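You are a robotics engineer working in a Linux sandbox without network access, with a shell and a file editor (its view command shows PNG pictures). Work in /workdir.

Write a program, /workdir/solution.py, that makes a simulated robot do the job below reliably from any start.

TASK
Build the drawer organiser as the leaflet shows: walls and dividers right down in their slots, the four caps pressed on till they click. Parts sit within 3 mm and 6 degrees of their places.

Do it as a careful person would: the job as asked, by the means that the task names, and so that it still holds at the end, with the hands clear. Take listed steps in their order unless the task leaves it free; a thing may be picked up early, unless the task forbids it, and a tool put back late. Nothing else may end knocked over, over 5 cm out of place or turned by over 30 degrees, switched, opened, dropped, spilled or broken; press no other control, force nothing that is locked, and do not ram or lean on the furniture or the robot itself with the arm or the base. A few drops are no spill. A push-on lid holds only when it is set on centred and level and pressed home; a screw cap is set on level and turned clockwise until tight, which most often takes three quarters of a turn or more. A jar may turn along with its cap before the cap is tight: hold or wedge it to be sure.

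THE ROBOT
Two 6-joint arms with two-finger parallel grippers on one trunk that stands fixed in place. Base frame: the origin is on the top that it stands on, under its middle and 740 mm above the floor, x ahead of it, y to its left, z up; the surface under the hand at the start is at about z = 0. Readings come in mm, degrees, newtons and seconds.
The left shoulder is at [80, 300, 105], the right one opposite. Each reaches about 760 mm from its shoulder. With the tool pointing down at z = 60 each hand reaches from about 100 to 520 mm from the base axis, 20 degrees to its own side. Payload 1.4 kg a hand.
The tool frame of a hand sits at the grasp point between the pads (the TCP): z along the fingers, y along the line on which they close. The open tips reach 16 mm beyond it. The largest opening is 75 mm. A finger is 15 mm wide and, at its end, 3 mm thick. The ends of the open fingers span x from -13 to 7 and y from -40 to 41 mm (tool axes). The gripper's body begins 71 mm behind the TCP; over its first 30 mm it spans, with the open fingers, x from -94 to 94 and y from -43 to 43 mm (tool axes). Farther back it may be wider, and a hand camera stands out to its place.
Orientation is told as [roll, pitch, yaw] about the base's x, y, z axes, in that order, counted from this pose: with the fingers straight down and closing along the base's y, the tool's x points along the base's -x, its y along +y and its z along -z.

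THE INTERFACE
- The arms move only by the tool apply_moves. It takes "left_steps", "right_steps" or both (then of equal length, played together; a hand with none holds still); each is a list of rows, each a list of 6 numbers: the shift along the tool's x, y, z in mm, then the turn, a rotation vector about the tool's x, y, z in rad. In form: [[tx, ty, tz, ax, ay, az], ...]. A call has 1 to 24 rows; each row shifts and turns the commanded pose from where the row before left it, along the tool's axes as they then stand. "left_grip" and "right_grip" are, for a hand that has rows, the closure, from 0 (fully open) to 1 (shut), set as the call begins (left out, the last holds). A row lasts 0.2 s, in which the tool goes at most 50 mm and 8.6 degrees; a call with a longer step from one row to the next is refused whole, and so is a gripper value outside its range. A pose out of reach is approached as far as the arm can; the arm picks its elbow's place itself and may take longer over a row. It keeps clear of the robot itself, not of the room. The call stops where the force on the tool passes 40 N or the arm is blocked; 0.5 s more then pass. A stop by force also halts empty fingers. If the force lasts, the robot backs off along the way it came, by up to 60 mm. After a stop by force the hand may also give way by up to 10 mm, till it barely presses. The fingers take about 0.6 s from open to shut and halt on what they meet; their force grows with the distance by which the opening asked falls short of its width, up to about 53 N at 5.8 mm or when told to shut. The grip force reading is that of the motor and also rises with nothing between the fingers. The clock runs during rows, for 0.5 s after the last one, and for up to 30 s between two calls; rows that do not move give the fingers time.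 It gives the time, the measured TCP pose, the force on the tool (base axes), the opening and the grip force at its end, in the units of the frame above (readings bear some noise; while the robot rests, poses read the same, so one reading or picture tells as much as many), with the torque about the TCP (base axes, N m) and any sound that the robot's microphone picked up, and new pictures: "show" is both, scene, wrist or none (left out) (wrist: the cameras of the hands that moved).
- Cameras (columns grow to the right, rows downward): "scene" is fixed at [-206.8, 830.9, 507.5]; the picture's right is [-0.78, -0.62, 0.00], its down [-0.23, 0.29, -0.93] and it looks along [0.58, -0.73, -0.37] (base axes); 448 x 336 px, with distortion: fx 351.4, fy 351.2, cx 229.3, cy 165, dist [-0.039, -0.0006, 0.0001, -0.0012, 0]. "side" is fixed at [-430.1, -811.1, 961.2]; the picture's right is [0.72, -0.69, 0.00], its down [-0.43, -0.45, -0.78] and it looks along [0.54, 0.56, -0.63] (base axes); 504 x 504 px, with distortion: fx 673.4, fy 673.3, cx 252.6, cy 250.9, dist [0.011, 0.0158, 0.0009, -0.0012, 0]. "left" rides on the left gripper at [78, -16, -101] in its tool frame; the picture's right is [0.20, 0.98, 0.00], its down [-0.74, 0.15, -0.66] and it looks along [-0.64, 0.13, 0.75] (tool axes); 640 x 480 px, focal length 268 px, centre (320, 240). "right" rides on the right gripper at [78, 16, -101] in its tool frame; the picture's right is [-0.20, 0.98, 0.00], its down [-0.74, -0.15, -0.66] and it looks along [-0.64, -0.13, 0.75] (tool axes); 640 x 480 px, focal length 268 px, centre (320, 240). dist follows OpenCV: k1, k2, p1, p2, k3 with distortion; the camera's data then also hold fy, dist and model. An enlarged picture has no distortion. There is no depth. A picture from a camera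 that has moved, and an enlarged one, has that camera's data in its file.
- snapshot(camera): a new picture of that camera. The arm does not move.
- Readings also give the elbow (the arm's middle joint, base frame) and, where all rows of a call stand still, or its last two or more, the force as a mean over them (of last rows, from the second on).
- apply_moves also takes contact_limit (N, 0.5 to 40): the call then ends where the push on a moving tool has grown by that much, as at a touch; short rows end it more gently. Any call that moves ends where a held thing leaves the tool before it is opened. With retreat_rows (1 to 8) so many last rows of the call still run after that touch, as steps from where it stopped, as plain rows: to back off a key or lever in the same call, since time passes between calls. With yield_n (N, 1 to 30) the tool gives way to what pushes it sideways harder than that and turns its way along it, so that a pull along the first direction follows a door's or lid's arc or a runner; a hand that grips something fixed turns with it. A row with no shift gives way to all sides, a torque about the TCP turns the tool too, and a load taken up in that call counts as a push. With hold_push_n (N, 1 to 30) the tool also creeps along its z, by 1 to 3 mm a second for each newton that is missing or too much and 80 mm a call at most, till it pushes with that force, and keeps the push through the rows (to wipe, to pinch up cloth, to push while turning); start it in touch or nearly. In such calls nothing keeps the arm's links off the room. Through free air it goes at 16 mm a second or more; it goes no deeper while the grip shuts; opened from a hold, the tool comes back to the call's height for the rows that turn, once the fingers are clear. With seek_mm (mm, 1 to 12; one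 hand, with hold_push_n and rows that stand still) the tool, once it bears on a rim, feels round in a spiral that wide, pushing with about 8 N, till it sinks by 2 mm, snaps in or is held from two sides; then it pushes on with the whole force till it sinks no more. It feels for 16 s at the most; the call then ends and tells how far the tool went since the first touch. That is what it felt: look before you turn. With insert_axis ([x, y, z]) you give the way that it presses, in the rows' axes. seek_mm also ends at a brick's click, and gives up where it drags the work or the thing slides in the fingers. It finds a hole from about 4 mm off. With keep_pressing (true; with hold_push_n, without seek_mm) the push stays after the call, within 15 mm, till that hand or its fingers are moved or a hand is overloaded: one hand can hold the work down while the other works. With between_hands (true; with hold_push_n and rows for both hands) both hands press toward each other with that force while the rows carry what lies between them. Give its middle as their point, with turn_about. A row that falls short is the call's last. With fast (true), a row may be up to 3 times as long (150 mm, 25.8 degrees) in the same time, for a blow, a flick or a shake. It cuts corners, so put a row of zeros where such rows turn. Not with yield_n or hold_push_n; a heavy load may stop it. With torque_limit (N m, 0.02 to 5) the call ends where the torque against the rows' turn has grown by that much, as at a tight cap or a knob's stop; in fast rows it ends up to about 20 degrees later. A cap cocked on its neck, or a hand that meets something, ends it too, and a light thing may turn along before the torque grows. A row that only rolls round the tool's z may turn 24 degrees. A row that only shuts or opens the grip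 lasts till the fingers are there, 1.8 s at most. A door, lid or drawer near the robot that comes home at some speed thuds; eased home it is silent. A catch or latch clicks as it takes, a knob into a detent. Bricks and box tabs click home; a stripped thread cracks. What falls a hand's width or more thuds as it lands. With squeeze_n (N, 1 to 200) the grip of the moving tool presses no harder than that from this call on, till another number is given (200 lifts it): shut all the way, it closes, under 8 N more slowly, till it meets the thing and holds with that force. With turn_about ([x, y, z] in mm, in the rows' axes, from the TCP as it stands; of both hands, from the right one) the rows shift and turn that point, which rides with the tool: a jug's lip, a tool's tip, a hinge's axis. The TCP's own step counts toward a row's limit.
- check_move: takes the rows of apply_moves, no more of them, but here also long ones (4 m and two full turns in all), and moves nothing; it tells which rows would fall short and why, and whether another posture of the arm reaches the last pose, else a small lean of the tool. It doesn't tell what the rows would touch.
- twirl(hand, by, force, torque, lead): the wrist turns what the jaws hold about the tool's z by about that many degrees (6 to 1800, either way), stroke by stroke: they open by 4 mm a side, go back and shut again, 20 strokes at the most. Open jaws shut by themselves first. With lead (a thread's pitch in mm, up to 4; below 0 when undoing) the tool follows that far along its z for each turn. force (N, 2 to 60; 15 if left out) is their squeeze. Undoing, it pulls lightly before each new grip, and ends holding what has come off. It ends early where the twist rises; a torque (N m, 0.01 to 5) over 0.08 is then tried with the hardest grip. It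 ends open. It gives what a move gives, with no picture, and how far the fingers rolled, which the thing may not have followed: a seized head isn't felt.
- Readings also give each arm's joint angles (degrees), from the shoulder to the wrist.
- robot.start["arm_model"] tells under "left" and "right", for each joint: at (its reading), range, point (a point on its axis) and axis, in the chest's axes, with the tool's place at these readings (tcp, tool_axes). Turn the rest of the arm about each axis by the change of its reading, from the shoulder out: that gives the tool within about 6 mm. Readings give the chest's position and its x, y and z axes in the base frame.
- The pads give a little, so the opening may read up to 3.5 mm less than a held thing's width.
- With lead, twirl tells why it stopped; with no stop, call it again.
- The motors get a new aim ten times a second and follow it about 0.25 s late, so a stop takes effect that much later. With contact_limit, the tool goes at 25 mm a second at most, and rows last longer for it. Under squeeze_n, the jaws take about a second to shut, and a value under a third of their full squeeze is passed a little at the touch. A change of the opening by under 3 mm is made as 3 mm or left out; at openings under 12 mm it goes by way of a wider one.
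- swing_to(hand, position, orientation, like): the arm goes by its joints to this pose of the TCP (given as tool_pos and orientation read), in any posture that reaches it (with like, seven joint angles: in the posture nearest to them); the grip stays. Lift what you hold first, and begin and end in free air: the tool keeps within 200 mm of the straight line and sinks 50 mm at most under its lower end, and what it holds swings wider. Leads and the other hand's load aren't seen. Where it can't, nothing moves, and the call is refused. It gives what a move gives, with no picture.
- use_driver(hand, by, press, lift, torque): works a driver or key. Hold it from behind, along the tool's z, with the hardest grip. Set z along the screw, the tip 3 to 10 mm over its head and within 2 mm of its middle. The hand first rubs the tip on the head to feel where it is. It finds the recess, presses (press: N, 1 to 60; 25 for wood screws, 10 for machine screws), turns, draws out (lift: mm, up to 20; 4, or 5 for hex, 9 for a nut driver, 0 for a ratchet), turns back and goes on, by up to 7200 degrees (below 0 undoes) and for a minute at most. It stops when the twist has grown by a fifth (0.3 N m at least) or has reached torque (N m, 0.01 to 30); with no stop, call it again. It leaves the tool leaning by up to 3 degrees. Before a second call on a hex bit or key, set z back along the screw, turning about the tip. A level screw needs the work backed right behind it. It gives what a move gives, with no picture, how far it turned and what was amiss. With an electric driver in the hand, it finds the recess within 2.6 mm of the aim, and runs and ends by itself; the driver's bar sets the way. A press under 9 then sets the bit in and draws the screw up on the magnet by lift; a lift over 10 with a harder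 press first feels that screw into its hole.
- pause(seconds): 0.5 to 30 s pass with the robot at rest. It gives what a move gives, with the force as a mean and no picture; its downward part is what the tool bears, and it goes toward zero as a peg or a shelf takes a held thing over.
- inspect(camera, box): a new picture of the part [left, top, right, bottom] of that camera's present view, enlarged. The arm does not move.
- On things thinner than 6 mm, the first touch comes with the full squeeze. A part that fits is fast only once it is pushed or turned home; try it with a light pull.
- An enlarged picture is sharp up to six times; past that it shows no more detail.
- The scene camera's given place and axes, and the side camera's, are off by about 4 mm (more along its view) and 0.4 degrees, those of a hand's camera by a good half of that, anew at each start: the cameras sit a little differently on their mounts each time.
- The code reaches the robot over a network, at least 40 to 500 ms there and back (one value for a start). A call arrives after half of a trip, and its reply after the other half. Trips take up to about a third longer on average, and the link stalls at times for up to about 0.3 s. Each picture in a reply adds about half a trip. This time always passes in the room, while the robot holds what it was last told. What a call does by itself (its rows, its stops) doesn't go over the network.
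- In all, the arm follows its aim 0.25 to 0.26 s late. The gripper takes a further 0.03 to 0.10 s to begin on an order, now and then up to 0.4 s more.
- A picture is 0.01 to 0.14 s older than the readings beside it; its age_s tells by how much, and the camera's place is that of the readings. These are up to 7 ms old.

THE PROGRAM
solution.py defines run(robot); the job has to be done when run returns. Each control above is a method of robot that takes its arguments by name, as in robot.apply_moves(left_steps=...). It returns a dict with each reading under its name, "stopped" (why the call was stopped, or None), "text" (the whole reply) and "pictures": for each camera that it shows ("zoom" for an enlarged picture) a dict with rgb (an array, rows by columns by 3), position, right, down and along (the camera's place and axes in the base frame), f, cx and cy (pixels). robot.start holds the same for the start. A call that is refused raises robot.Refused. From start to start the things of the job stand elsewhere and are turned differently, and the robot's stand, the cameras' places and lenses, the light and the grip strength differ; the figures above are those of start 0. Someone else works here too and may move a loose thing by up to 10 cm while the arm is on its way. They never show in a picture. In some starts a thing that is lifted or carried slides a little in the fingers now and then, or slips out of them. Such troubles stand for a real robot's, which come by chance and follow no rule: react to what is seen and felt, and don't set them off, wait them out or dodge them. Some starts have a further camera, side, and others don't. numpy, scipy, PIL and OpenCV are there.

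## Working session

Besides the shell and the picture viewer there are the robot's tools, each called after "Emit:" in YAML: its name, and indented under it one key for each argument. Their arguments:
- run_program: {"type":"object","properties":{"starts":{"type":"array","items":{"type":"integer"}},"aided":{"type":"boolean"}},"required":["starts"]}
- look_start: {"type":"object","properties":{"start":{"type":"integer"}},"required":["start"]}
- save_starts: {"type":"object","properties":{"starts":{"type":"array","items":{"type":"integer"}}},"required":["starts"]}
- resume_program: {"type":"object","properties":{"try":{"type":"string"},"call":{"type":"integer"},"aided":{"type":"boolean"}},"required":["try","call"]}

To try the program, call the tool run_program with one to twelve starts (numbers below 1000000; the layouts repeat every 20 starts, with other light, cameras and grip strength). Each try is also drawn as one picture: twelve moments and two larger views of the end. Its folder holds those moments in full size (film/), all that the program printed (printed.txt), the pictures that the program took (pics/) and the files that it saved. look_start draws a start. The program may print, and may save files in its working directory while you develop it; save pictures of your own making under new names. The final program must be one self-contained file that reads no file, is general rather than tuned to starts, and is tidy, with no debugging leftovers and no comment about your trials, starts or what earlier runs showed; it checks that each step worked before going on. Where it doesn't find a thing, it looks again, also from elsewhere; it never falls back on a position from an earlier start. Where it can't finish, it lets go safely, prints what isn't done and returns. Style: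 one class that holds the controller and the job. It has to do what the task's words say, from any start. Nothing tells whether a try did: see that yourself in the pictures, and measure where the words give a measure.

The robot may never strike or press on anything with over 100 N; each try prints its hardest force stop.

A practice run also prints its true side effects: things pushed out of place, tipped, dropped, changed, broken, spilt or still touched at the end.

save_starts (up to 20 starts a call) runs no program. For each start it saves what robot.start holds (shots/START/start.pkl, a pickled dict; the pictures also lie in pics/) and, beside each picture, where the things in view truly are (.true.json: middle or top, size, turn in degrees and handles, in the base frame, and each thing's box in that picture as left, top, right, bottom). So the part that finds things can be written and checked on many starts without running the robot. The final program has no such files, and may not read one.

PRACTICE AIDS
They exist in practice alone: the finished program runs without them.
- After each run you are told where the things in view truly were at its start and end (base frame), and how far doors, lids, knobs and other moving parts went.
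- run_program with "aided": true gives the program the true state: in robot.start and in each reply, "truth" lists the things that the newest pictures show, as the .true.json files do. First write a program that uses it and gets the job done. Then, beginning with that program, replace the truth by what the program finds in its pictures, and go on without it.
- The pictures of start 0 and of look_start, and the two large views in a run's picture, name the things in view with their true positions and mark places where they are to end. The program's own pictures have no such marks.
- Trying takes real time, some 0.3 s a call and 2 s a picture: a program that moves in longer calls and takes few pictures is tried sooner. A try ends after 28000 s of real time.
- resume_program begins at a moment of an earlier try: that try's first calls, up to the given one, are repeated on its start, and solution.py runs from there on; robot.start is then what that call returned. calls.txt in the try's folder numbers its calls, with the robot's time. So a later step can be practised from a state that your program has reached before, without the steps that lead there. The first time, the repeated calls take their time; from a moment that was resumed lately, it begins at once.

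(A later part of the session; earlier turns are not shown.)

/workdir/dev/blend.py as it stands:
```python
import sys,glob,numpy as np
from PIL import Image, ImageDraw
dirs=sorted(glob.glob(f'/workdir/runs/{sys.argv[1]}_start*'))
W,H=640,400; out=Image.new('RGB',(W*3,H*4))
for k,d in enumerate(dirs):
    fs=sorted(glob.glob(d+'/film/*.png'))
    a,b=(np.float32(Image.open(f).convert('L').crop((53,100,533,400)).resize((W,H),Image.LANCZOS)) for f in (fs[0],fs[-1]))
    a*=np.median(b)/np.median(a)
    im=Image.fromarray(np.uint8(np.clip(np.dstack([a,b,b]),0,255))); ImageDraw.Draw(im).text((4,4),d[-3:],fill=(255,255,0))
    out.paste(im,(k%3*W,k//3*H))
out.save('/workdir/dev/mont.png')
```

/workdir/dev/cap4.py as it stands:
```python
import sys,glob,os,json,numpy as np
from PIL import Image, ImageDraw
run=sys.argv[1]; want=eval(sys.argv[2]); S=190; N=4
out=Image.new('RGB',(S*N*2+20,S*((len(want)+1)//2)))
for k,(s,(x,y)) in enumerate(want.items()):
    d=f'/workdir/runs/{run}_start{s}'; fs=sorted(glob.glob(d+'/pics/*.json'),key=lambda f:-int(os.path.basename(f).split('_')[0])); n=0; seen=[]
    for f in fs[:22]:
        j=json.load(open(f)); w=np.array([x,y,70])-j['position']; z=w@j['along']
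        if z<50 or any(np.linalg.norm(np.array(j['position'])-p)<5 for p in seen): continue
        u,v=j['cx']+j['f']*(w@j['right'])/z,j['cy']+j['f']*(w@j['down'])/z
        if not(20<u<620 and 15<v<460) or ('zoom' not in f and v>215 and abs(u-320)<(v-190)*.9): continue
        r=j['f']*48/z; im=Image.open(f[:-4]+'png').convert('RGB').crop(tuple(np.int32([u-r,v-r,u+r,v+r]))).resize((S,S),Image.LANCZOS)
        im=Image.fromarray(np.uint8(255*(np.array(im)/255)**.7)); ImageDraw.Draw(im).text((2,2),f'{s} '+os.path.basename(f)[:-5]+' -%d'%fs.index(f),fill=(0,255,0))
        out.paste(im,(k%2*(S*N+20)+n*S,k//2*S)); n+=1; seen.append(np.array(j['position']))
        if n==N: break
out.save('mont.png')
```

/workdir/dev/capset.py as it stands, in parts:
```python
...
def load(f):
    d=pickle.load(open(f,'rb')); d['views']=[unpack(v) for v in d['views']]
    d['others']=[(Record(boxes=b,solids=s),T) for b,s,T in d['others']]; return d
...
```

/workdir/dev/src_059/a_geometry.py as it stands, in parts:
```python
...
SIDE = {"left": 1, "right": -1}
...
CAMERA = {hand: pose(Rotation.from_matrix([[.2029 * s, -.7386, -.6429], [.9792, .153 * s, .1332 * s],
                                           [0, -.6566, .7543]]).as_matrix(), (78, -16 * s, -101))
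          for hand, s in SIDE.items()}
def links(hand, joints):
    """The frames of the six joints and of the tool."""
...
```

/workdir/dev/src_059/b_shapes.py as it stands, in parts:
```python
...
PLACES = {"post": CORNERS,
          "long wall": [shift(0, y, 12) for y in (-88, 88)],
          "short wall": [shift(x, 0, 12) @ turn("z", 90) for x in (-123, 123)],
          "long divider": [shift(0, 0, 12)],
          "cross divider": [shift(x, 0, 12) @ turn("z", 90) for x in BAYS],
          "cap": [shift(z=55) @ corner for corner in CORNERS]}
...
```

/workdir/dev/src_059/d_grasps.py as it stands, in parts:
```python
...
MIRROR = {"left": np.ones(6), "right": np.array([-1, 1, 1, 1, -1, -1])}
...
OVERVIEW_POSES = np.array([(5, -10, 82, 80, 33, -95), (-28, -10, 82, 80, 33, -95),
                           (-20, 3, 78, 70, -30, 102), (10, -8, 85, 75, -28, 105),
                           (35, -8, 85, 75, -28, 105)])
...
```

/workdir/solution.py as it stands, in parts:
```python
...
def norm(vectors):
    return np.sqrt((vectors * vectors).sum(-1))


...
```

```bash
cd /workdir/dev
cmp ../solution.py final_059.py && cmp ../solution.py ../runs/060_start520/solution.py && cmp ../solution.py ../runs/059_start510/solution.py && echo same file
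python3 blend.py 060; cp mont.png blend_060.png
python3 cap4.py 060 "{520:(188,23),521:(469,118),522:(234,169),523:(448,-173),524:(492,-249),525:(509,116),526:(228,-86),527:(526,-69),528:(265,-253),529:(418,59)}"
grep -n "^BAYS" src/b_shapes.py
python3 - <<'EOF'
import numpy as np
# end truth: bottom; 4 posts; long, short, long, short wall; long divider; 3 cross dividers; 3 listed caps (x y turn)
E={510:"334 -109 -169;196 -46 -79;438 1 -169;229 -219 11;471 -173 101;316 -22 -169;455 -86 -79;350 -196 -169;212 -132 101;333 -109 -169;402 -97 -79;349 -106 101;288 -118 101;196 -46 101;471 -173 -79;438 1 -169",
511:"322 -5 83;394 -139 83;425 106 173;251 128 -97;220 -116 -7;410 -17 83;307 -128 -7;235 6 83;338 117 -7;323 -6 83;321 -21 -8;329 40 -8;314 -75 -8;251 128 -97;220 -116 173;425 106 83",
512:"281 -25 -173;393 77 -173;170 -127 7;414 -98 97;148 48 -83;271 63 7;403 -11 97;292 -113 7;159 -40 97;281 -26 7;327 -20 97;266 -28 97;212 -34 97;414 -98 7;148 48 -83;170 -127 -173",
513:"400 18 10;293 -90 10;263 84 -81;506 126 -170;536 -47 100;384 105 -170;521 39 -80;414 -69 -170;278 -3 100;399 18 -170;415 20 -80;354 10 100;468 30 100;293 -90 10;506 126 -81;263 84 10",
514:"417 -152 6;285 -78 -84;550 -226 96;530 -51 -173;305 -254 6;408 -65 -174;295 -166 96;428 -240 -174;540 -139 97;418 -153 -174;434 -151 96;487 -145 96;372 -158 96;305 -254 6;285 -78 -174;550 -226 -174",
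515:"326 -23 174;214 78 -96;195 -98 -6;439 -124 84;458 51 174;317 -111 -6;449 -37 84;335 64 -6;204 -9 84;326 -23 -6;372 -28 84;310 -22 84;257 -16 84;439 -124 -96;214 78 174;195 -98 -96",
516:"339 -3 -84;415 128 -174;439 -117 96;240 110 -84;264 -135 6;427 5 96;327 119 6;252 -13 96;351 -126 6;339 -4 96;335 42 6;341 -20 6;346 -74 6;240 110 -174;439 -117 -174;415 128 -84",
517:"425 54 177;307 149 -93;542 -42 86;552 134 177;297 -27 -3;420 -35 177;548 46 87;430 141 177;301 60 87;425 53 177;495 49 87;441 52 87;379 55 87;297 -27 177;542 -42 86;552 134 177",
518:"432 -28 -179;307 57 -89;553 63 -179;311 -119 1;557 -113 91;430 60 -179;555 -25 -89;435 -116 -178;309 -31 91;433 -28 -179;503 -26 92;449 -28 92;386 -29 91;311 -119 1;557 -113 -179;307 57 -89",
519:"403 51 170;296 158 -100;510 -56 80;539 117 170;267 -15 -10;388 -36 170;524 30 81;417 138 171;281 72 80;402 51 170;471 39 80;418 48 80;357 59 80;296 158 -100;539 117 170;267 -15 170",
520:"310 -68 -1;185 -153 -1;431 -157 89;188 23 -91;434 18 179;311 21 -1;433 -69 89;309 -155 -1;187 -65 89;310 -67 -1;356 -68 89;294 -67 89;240 -66 89;434 18 -1;431 -157 -1;185 -153 -91",
521:"351 23 -177;223 104 -87;469 118 -176;479 -58 93;233 -72 3;356 -65 -177;474 30 -87;346 111 -177;228 15 93;351 22 -177;421 26 93;367 23 93;305 20 93;479 -58 -177;233 -72 3;223 104 4",
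522:"325 47 91;240 -77 1;411 172 -179;234 169 -89;416 -74 91;413 49 91;328 -76 1;237 46 91;322 171 1;325 47 91;325 31 1;326 -23 1;324 93 1;416 -74 1;411 172 91;240 -77 91",
523:"360 -50 -90;448 -173 90;448 73 180;272 -173 0;272 73 -90;448 -51 -90;361 73 0;272 -51 -90;360 -173 0;360 -51 -90;360 20 0;360 -35 0;360 -97 0;448 73 -90;272 -173 -180;272 73 0",
524:"371 -157 -1;496 -72 179;492 -249 89;250 -66 -91;246 -243 -1;373 -69 179;494 -160 -91;369 -246 179;248 -155 89;371 -158 179;441 -159 -91;387 -158 89;325 -157 88;246 -243 -1;250 -66 179;496 -72 89",
525:"393 20 -176;264 98 -86;277 -77 4;523 -59 94;509 116 -175;399 -69 -176;516 29 -86;386 107 -176;271 10 94;393 19 -176;463 24 94;409 20 94;347 15 94;277 -77 -176;523 -59 94;264 98 94",
526:"356 -167 3;483 -249 93;474 -73 -177;228 -86 -87;237 -261 3;351 -79 -177;478 -161 93;360 -255 -177;233 -173 93;355 -167 -177;425 -163 93;371 -166 93;309 -169 93;483 -249 3;474 -73 3;237 -261 3",
527:"440 56 89;355 181 -91;530 177 179;526 -69 89;350 -66 -1;528 55 89;437 -67 -1;352 57 89;442 179 179;440 56 89;438 -14 -1;439 40 -1;441 102 -1;355 181 178;530 177 -91;350 -66 178",
528:"374 -148 -172;239 -79 -82;483 -43 -171;265 -253 8;509 -217 99;361 -61 -171;252 -167 98;387 -235 -171;496 -130 -82;375 -149 -171;444 -138 98;390 -146 98;329 -155 99;509 -217 9;483 -43 8;239 -79 -171",
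529:"325 -61 -92;232 -180 -2;408 -187 88;418 59 178;242 65 -92;413 -65 -92;320 -184 -2;237 -58 -92;330 62 -2;325 -62 -92;326 -45 -2;328 9 -2;324 -107 -2;232 -180 88;408 -187 -2;242 65 178"}
from dbg import PLACES
K=['post']*4+['long wall','short wall']*2+['long divider']+['cross divider']*3+['cap']*3
for s,t in E.items():
    a=np.array([r.split() for r in t.split(';')],float); best=[]
    for half in (0,180):
        y=np.radians(a[0,2]+half); R=np.array([[np.cos(y),-np.sin(y)],[np.sin(y),np.cos(y)]]); loc=(a[1:,:2]-a[0,:2])@R
        best.append(max(min(np.linalg.norm(p-P[:2,3]) for P in PLACES[k]) for p,k in zip(loc,K)))
    print(s,'worst %.1f mm, %.0f deg'%(min(best),np.abs((a[1:,2]-a[0,2]+45)%90-45).max()),end='; ')
EOF
```

```text
same file
163:BAYS = (-70.2, -16, 45.8)
510 worst 1.7 mm, 0 deg; 511 worst 1.5 mm, 1 deg; 512 worst 1.4 mm, 0 deg; 513 worst 1.3 mm, 1 deg; 514 worst 2.0 mm, 1 deg; 515 worst 1.3 mm, 0 deg; 516 worst 1.4 mm, 0 deg; 517 worst 2.1 mm, 1 deg; 518 worst 1.5 mm, 1 deg; 519 worst 1.5 mm, 1 deg; 520 worst 1.2 mm, 0 deg; 521 worst 1.6 mm, 1 deg; 522 worst 1.3 mm, 0 deg; 523 worst 1.2 mm, 0 deg; 524 worst 1.9 mm, 1 deg; 525 worst 1.8 mm, 1 deg; 526 worst 1.3 mm, 0 deg; 527 worst 1.0 mm, 1 deg; 528 worst 1.9 mm, 1 deg; 529 worst 1.1 mm, 0 deg; 
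```

View /workdir/dev/blend_060.png

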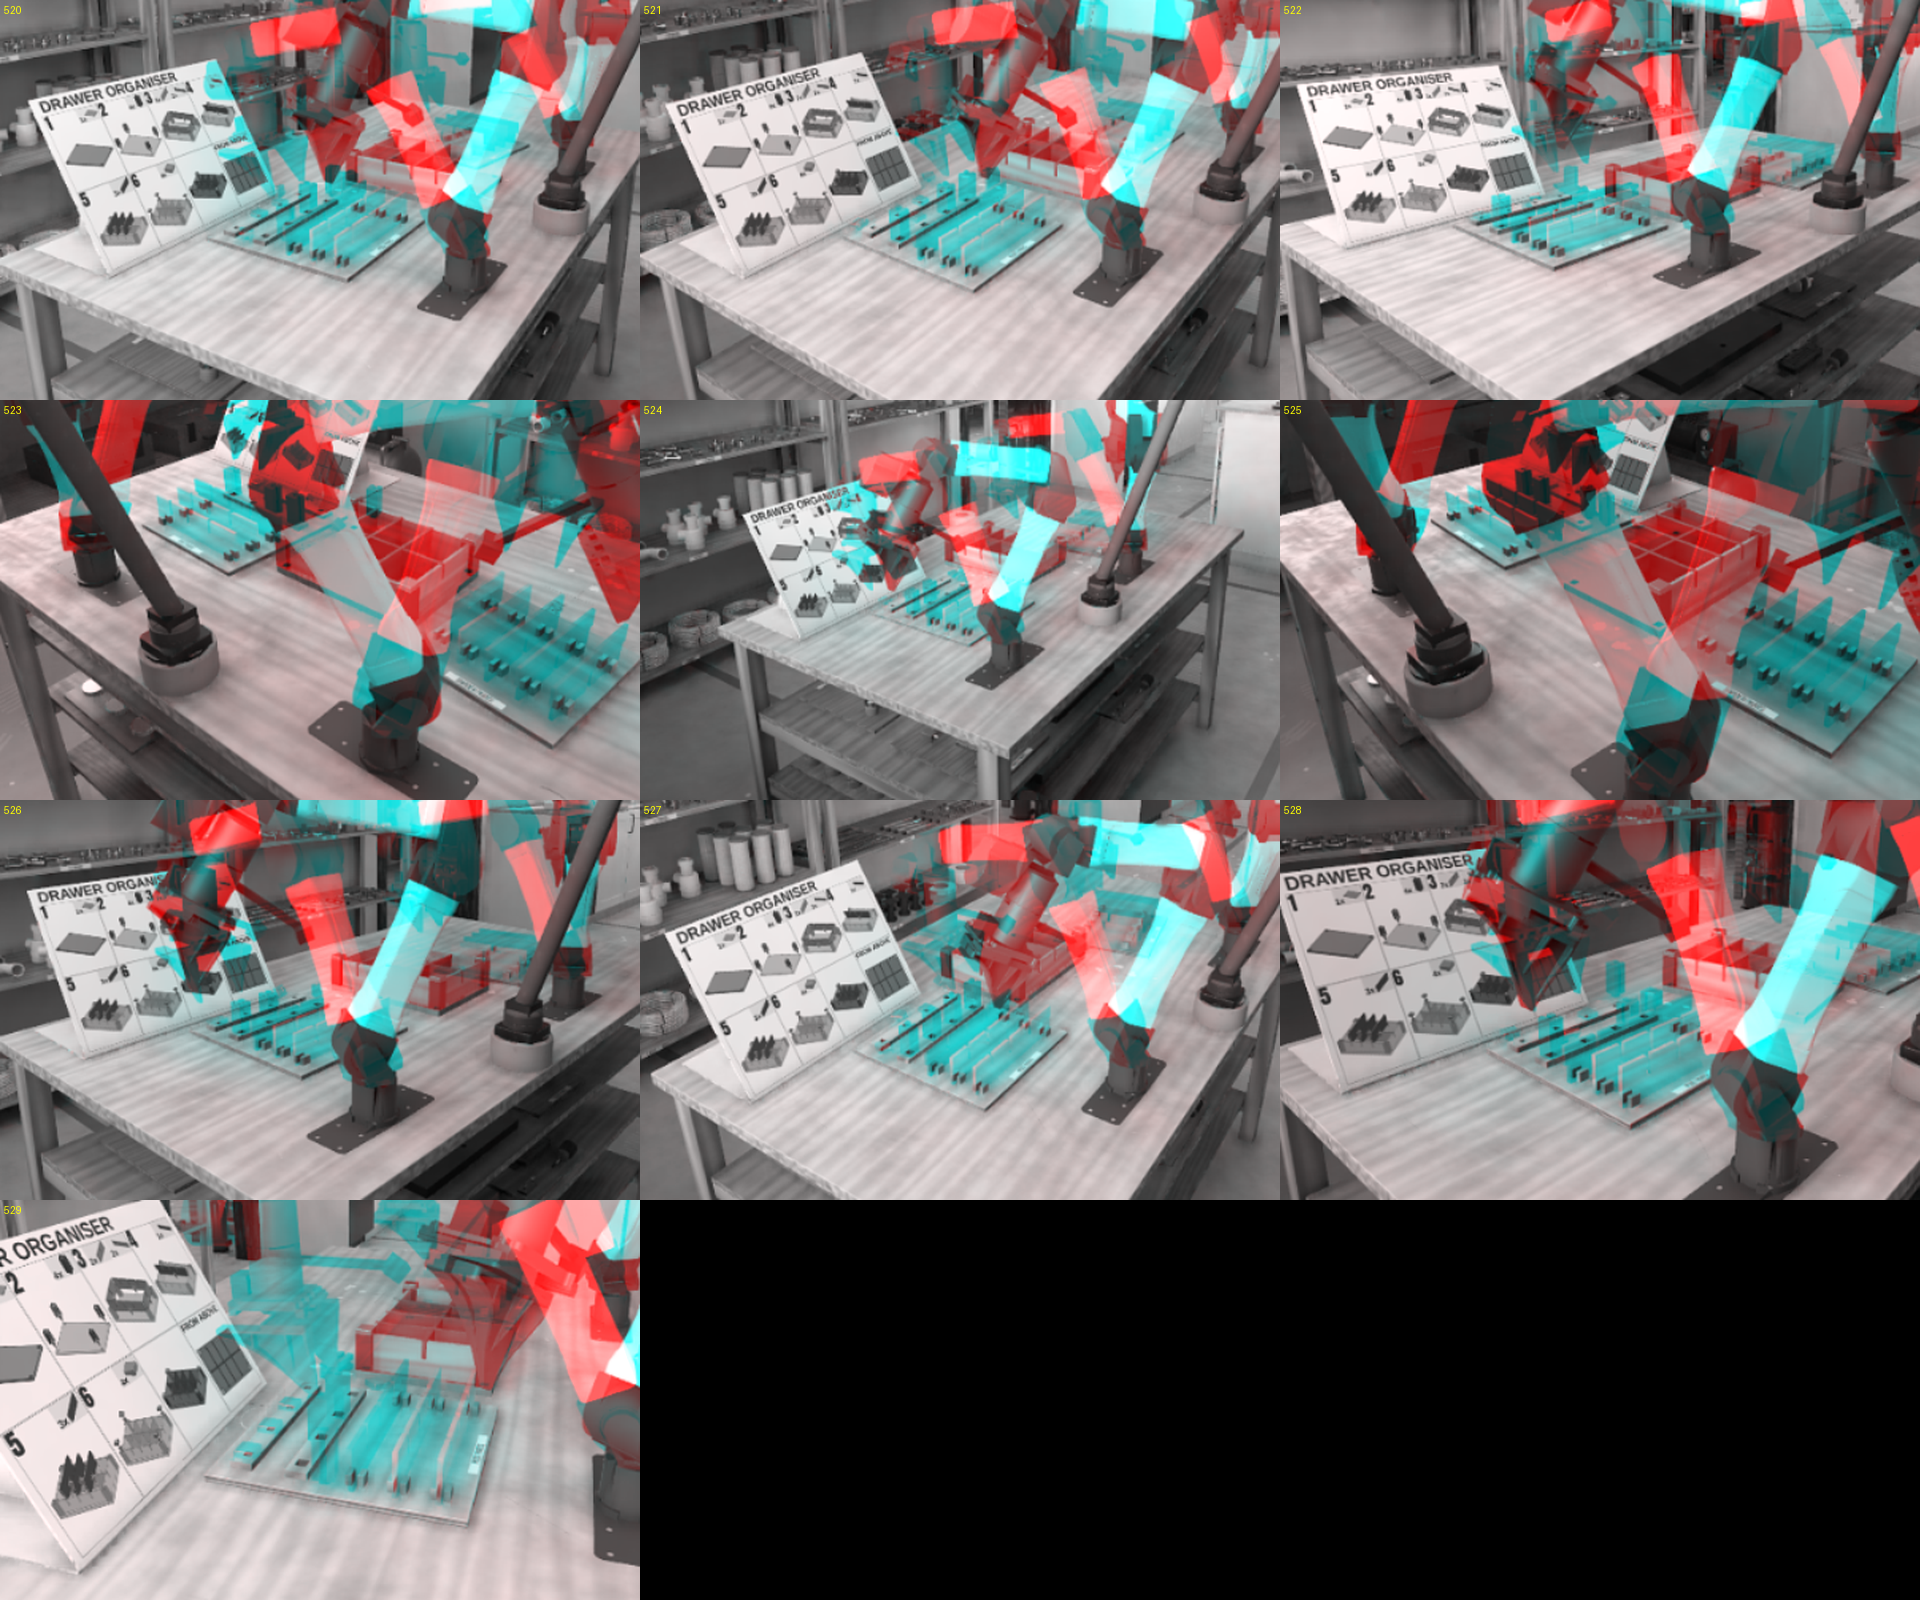

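View /workdir/dev/mont.png

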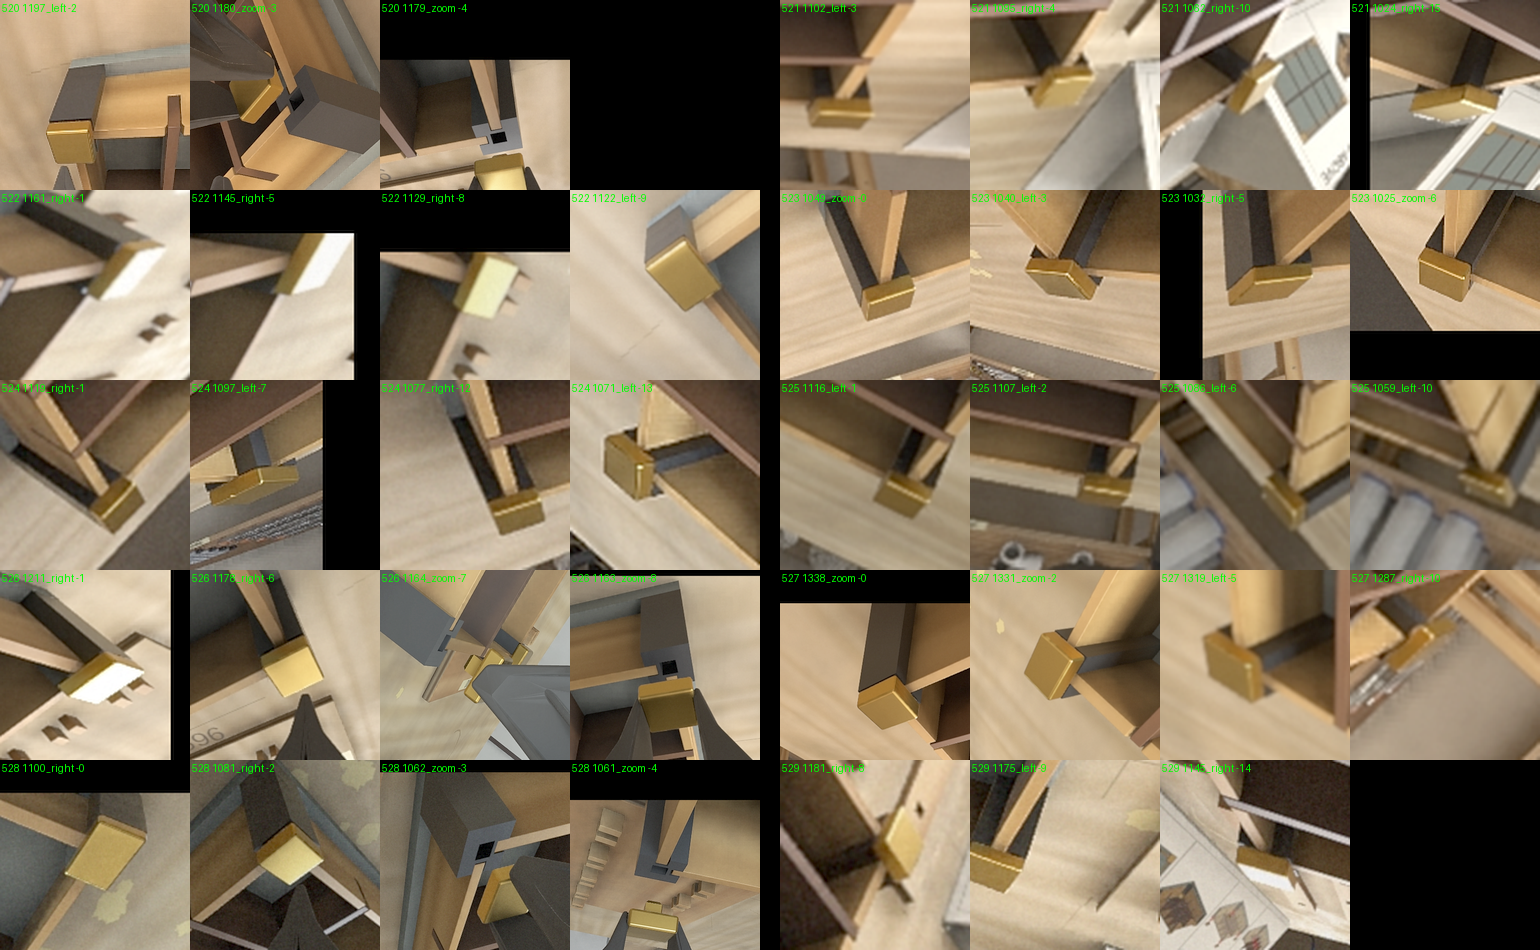

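```bash
cd /workdir/dev; grep -n "def look_round" -A14 src/g_look.py; python3 - <<'EOF'
from dbg import *
import json
cams=[(links(h,(OVERVIEW_POSES*MIRROR[h]).astype(float))[-1]@CAMERA[h]) for h in SIDE]
for d in sorted(glob.glob('/workdir/runs/059_*')+glob.glob('/workdir/runs/060_*')):
    hits=[]
    for f in glob.glob(d+'/pics/*_left.json')+glob.glob(d+'/pics/*_right.json'):
        j=json.load(open(f)); c=cams['right' in os.path.basename(f)]
        if ((norm(c[:,:3,3]-j['position'])<22)&(c[:,:3,2]@j['along']>.993)).any(): hits.append(int(os.path.basename(f).split('_')[0]))
    print(d[-3:],sorted(hits))
EOF
```

```text
146:    def look_round(self, jitter=0):
147-        return [self.view(hand) for hand, joints in product(SIDE, OVERVIEW_POSES)
148-                if not self.arms[hand].part
149-                and self.travel(hand, joints * MIRROR[hand] + self.random.uniform(-1, 1, 6) * jitter, 0)]
150-
151-    def find_racks(self, views):
152-        """Finds the racks with their panels, and the leaflet; returns whether the racks are sure."""
153-        pieces, fits = [(SHAPES["bottom"], self.bottom())], {}
154-        for index in (1, 0, 1, 0):
155-            if index not in fits:
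156-                fit = find_rack(views, *RACKS[index], make_room(pieces), self.random)
157-                say("rack", float(fit.quality), fit.pose[:3, 3])
158-                if fit.quality > .45:
159-                    fits[index] = fit
160-                    pieces.append((block_shape([(-120, -110, 0), (120, 110, 60)]), fit.pose))
510 [8, 23, 67, 81, 119, 123, 127, 131, 134, 141, 144, 149, 152, 155]
511 [8, 23, 59, 73, 113, 116, 121, 124, 128, 135, 138, 143, 146, 149]
512 [8, 23, 66, 80, 117, 121, 125, 129, 132, 139, 142, 147, 150, 153]
513 [8, 23, 61, 75, 113, 117, 121, 125, 128, 135, 138, 143, 146, 149]
514 [9, 24, 72, 86, 121, 124, 129, 132, 136, 143, 146, 151, 154, 157, 172, 175]
515 [9, 25, 64, 78, 115, 118, 123, 126, 130, 137, 140, 145, 148, 151]
516 [8, 23, 61, 75, 113, 117, 121, 125, 128, 135, 138, 143, 146, 149]
517 [8, 23, 64, 78, 120, 123, 128, 131, 135, 142, 145, 150, 153, 156]
518 [8, 23, 66, 80, 119, 122, 127, 130, 133, 140, 143, 148, 151, 154]
519 [8, 23, 60, 74, 117, 120, 125, 129, 132, 139, 142, 147, 150, 153, 563]
520 [8, 23, 67, 81, 118, 122, 126, 130, 133, 140, 143, 148, 151, 154]
521 [8, 23, 61, 75, 112, 115, 120, 123, 127, 134, 137, 142, 145, 148]
522 [8, 23, 59, 73, 110, 113, 118, 121, 125, 132, 135, 140, 143, 146]
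523 [8, 23, 66, 80, 117, 120, 125, 128, 131, 138, 141, 146, 149, 152]
524 [8, 23, 71, 85, 123, 126, 131, 134, 137, 144, 147, 152, 155, 158]
525 [8, 23, 61, 75, 113, 116, 121, 124, 128, 135, 138, 143, 146, 149]
526 [8, 23, 66, 80, 118, 121, 126, 129, 132, 139, 142, 147, 150, 153]
527 [8, 23, 61, 75, 117, 121, 125, 129, 132, 139, 142, 147, 150, 153, 507, 520, 530, 534, 957, 960, 964, 976, 983, 989]
528 [8, 23, 70, 84, 122, 125, 130, 133, 136, 143, 146, 151, 154, 157]
529 [9, 25, 68, 82, 119, 123, 127, 131, 134, 141, 144, 149, 152, 155]
```

```bash
cd /workdir; cmp solution.py dev/final_059.py && echo same; wc -l solution.py; ls runs | tail -25; cat dev/mont3.py; ls runs/060_start527 | head; ls runs/060_start527/pics | grep -c png; cat runs/060_start527/printed.txt
```

```text
same
2543 solution.py
058_start505
058_start506
058_start507
058_start508
058_start509
059_start510
059_start511
059_start512
059_start513
059_start514
059_start515
059_start516
059_start517
059_start518
059_start519
060_start520
060_start521
060_start522
060_start523
060_start524
060_start525
060_start526
060_start527
060_start528
060_start529
import sys, glob, os, numpy as np
from PIL import Image, ImageDraw
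d = sys.argv[1]; ids = [int(x) for x in sys.argv[2:]]
fs = [f for i in ids for f in glob.glob(d + '/pics/*.png') if int(os.path.basename(f).split('_')[0]) == i]
W, H, cols = 480, 360, 4
out = Image.new('RGB', (cols * W, (len(fs) + cols - 1) // cols * H))
for k, f in enumerate(fs):
    im = Image.open(f).convert('RGB').resize((W, H)); im=Image.fromarray(np.uint8(255*(np.array(im)/255)**.6))
    ImageDraw.Draw(im).text((4, 4), os.path.basename(f), fill=(255, 255, 0))
    out.paste(im, ((k % cols) * W, (k // cols) * H))
out.save('/workdir/dev/mont.png'); print(out.size, len(fs))
calls.txt
film
film.png
pics
printed.txt
solution.py
246
The organiser is built.
```

```bash
cd /workdir; wc -l runs/060_start527/calls.txt; sed -n 1,12p runs/060_start527/calls.txt | cut -c1-220; ls runs/060_start527/pics | grep png | sed -n 1,400p | tr '\n' ' '
```

```text
1274 runs/060_start527/calls.txt
1 0.1 s check_move
2 4.3 s apply_moves
3 4.4 s check_move
4 9.8 s apply_moves
5 11.2 s apply_moves
6 13.0 s apply_moves
7 13.1 s snapshot
8 13.6 s check_move
9 16.5 s apply_moves
10 16.6 s snapshot
11 16.9 s check_move
12 22.3 s apply_moves
000_left.png 000_right.png 000_scene.png 000_side.png 008_left.png 012_left.png 016_left.png 020_left.png 023_left.png 028_left.png 033_left.png 038_left.png 043_left.png 048_left.png 053_left.png 061_right.png 064_right.png 068_right.png 072_right.png 075_right.png 080_right.png 085_right.png 088_right.png 094_right.png 099_right.png 1002_zoom.png 1006_zoom.png 1009_zoom.png 1013_zoom.png 1016_zoom.png 1024_right.png 1025_zoom.png 104_right.png 1050_left.png 1057_right.png 1060_zoom.png 1063_zoom.png 1067_zoom.png 1071_zoom.png 1074_zoom.png 1077_zoom.png 1080_zoom.png 1093_left.png 1094_right.png 1095_zoom.png 1096_zoom.png 109_right.png 1120_left.png 1121_right.png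 1122_zoom.png 1123_zoom.png 1136_right.png 1151_left.png 1156_right.png 1161_zoom.png 1177_right.png 1178_left.png 1179_zoom.png 117_left.png 1180_zoom.png 1196_left.png 1204_zoom.png 1215_right.png 1216_left.png 1217_zoom.png 1218_zoom.png 121_left.png 1232_right.png 1244_zoom.png 1247_zoom.png 1250_zoom.png 1254_zoom.png 125_left.png 1265_right.png 1266_left.png 1267_zoom.png 1268_zoom.png 1287_right.png 1288_left.png 1289_zoom.png 1290_zoom.png 129_left.png 1309_left.png 1319_left.png 1324_right.png 132_left.png 1330_left.png 1331_zoom.png 1337_right.png 1338_zoom.png 139_right.png 142_right.png 147_right.png 150_right.png 153_right.png 159_zoom.png 162_zoom.png 166_zoom.png 169_zoom.png 172_zoom.png 175_zoom.png 179_zoom.png 182_zoom.png 185_zoom.png 189_zoom.png 192_zoom.png 195_zoom.png 200_zoom.png 203_zoom.png 206_zoom.png 210_zoom.png 213_zoom.png 216_zoom.png 219_zoom.png 223_zoom.png 227_zoom.png 230_zoom.png 234_zoom.png 237_zoom.png 240_zoom.png 243_zoom.png 248_zoom.png 251_zoom.png 255_zoom.png 258_zoom.png 264_zoom.png 267_zoom.png 270_zoom.png 277_zoom.png 280_zoom.png 283_zoom.png 286_zoom.png 289_zoom.png 293_zoom.png 297_zoom.png 318_zoom.png 333_right.png 334_left.png 335_zoom.png 336_zoom.png 352_zoom.png 363_right.png 364_left.png 365_zoom.png 366_zoom.png 382_zoom.png 393_right.png 394_left.png 395_zoom.png 396_zoom.png 421_right.png 422_left.png 423_zoom.png 424_zoom.png 443_left.png 449_right.png 455_zoom.png 466_right.png 467_left.png 468_zoom.png 469_zoom.png 486_left.png 491_right.png 497_zoom.png 507_left.png 510_left.png 514_left.png 517_left.png 520_left.png 526_right.png 530_right.png 534_right.png 537_right.png 540_right.png 545_zoom.png 549_zoom.png 553_zoom.png 558_zoom.png 561_zoom.png 564_zoom.png 567_zoom.png 571_zoom.png 580_left.png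 584_zoom.png 585_left.png 602_right.png 603_right.png 619_left.png 620_right.png 621_right.png 622_zoom.png 645_left.png 651_right.png 657_left.png 658_zoom.png 664_right.png 665_zoom.png 668_right.png 677_right.png 678_right.png 702_left.png 712_left.png 713_left.png 734_zoom.png 741_zoom.png 745_zoom.png 746_zoom.png 759_left.png 760_zoom.png 775_right.png 776_left.png 777_zoom.png 778_zoom.png 800_left.png 805_right.png 812_left.png 821_left.png 822_left.png 841_left.png 847_right.png 850_zoom.png 860_right.png 861_zoom.png 881_zoom.png 893_right.png 894_right.png 916_zoom.png 931_left.png 936_right.png 941_left.png 942_zoom.png 948_right.png 949_zoom.png 957_left.png 960_left.png 964_left.png 967_left.png 970_left.png 976_right.png 979_right.png 983_right.png 986_right.png 989_right.png 992_zoom.png 995_zoom.png 998_zoom.png 
```

```bash
cd /workdir/dev && python3 mont3.py ../runs/060_start527 443 449 455 466 467 486 491 497 507 510 514 517 520 526 530 534 && cp mont.png mont_527a.png; python3 mont3.py ../runs/060_start527 916 931 936 941 942 948 949 957 960 964 976 979 992 1009 1024 1025 && cp mont.png mont_527b.png
```

```text
(1920, 1440) 16
(1920, 1440) 16
```

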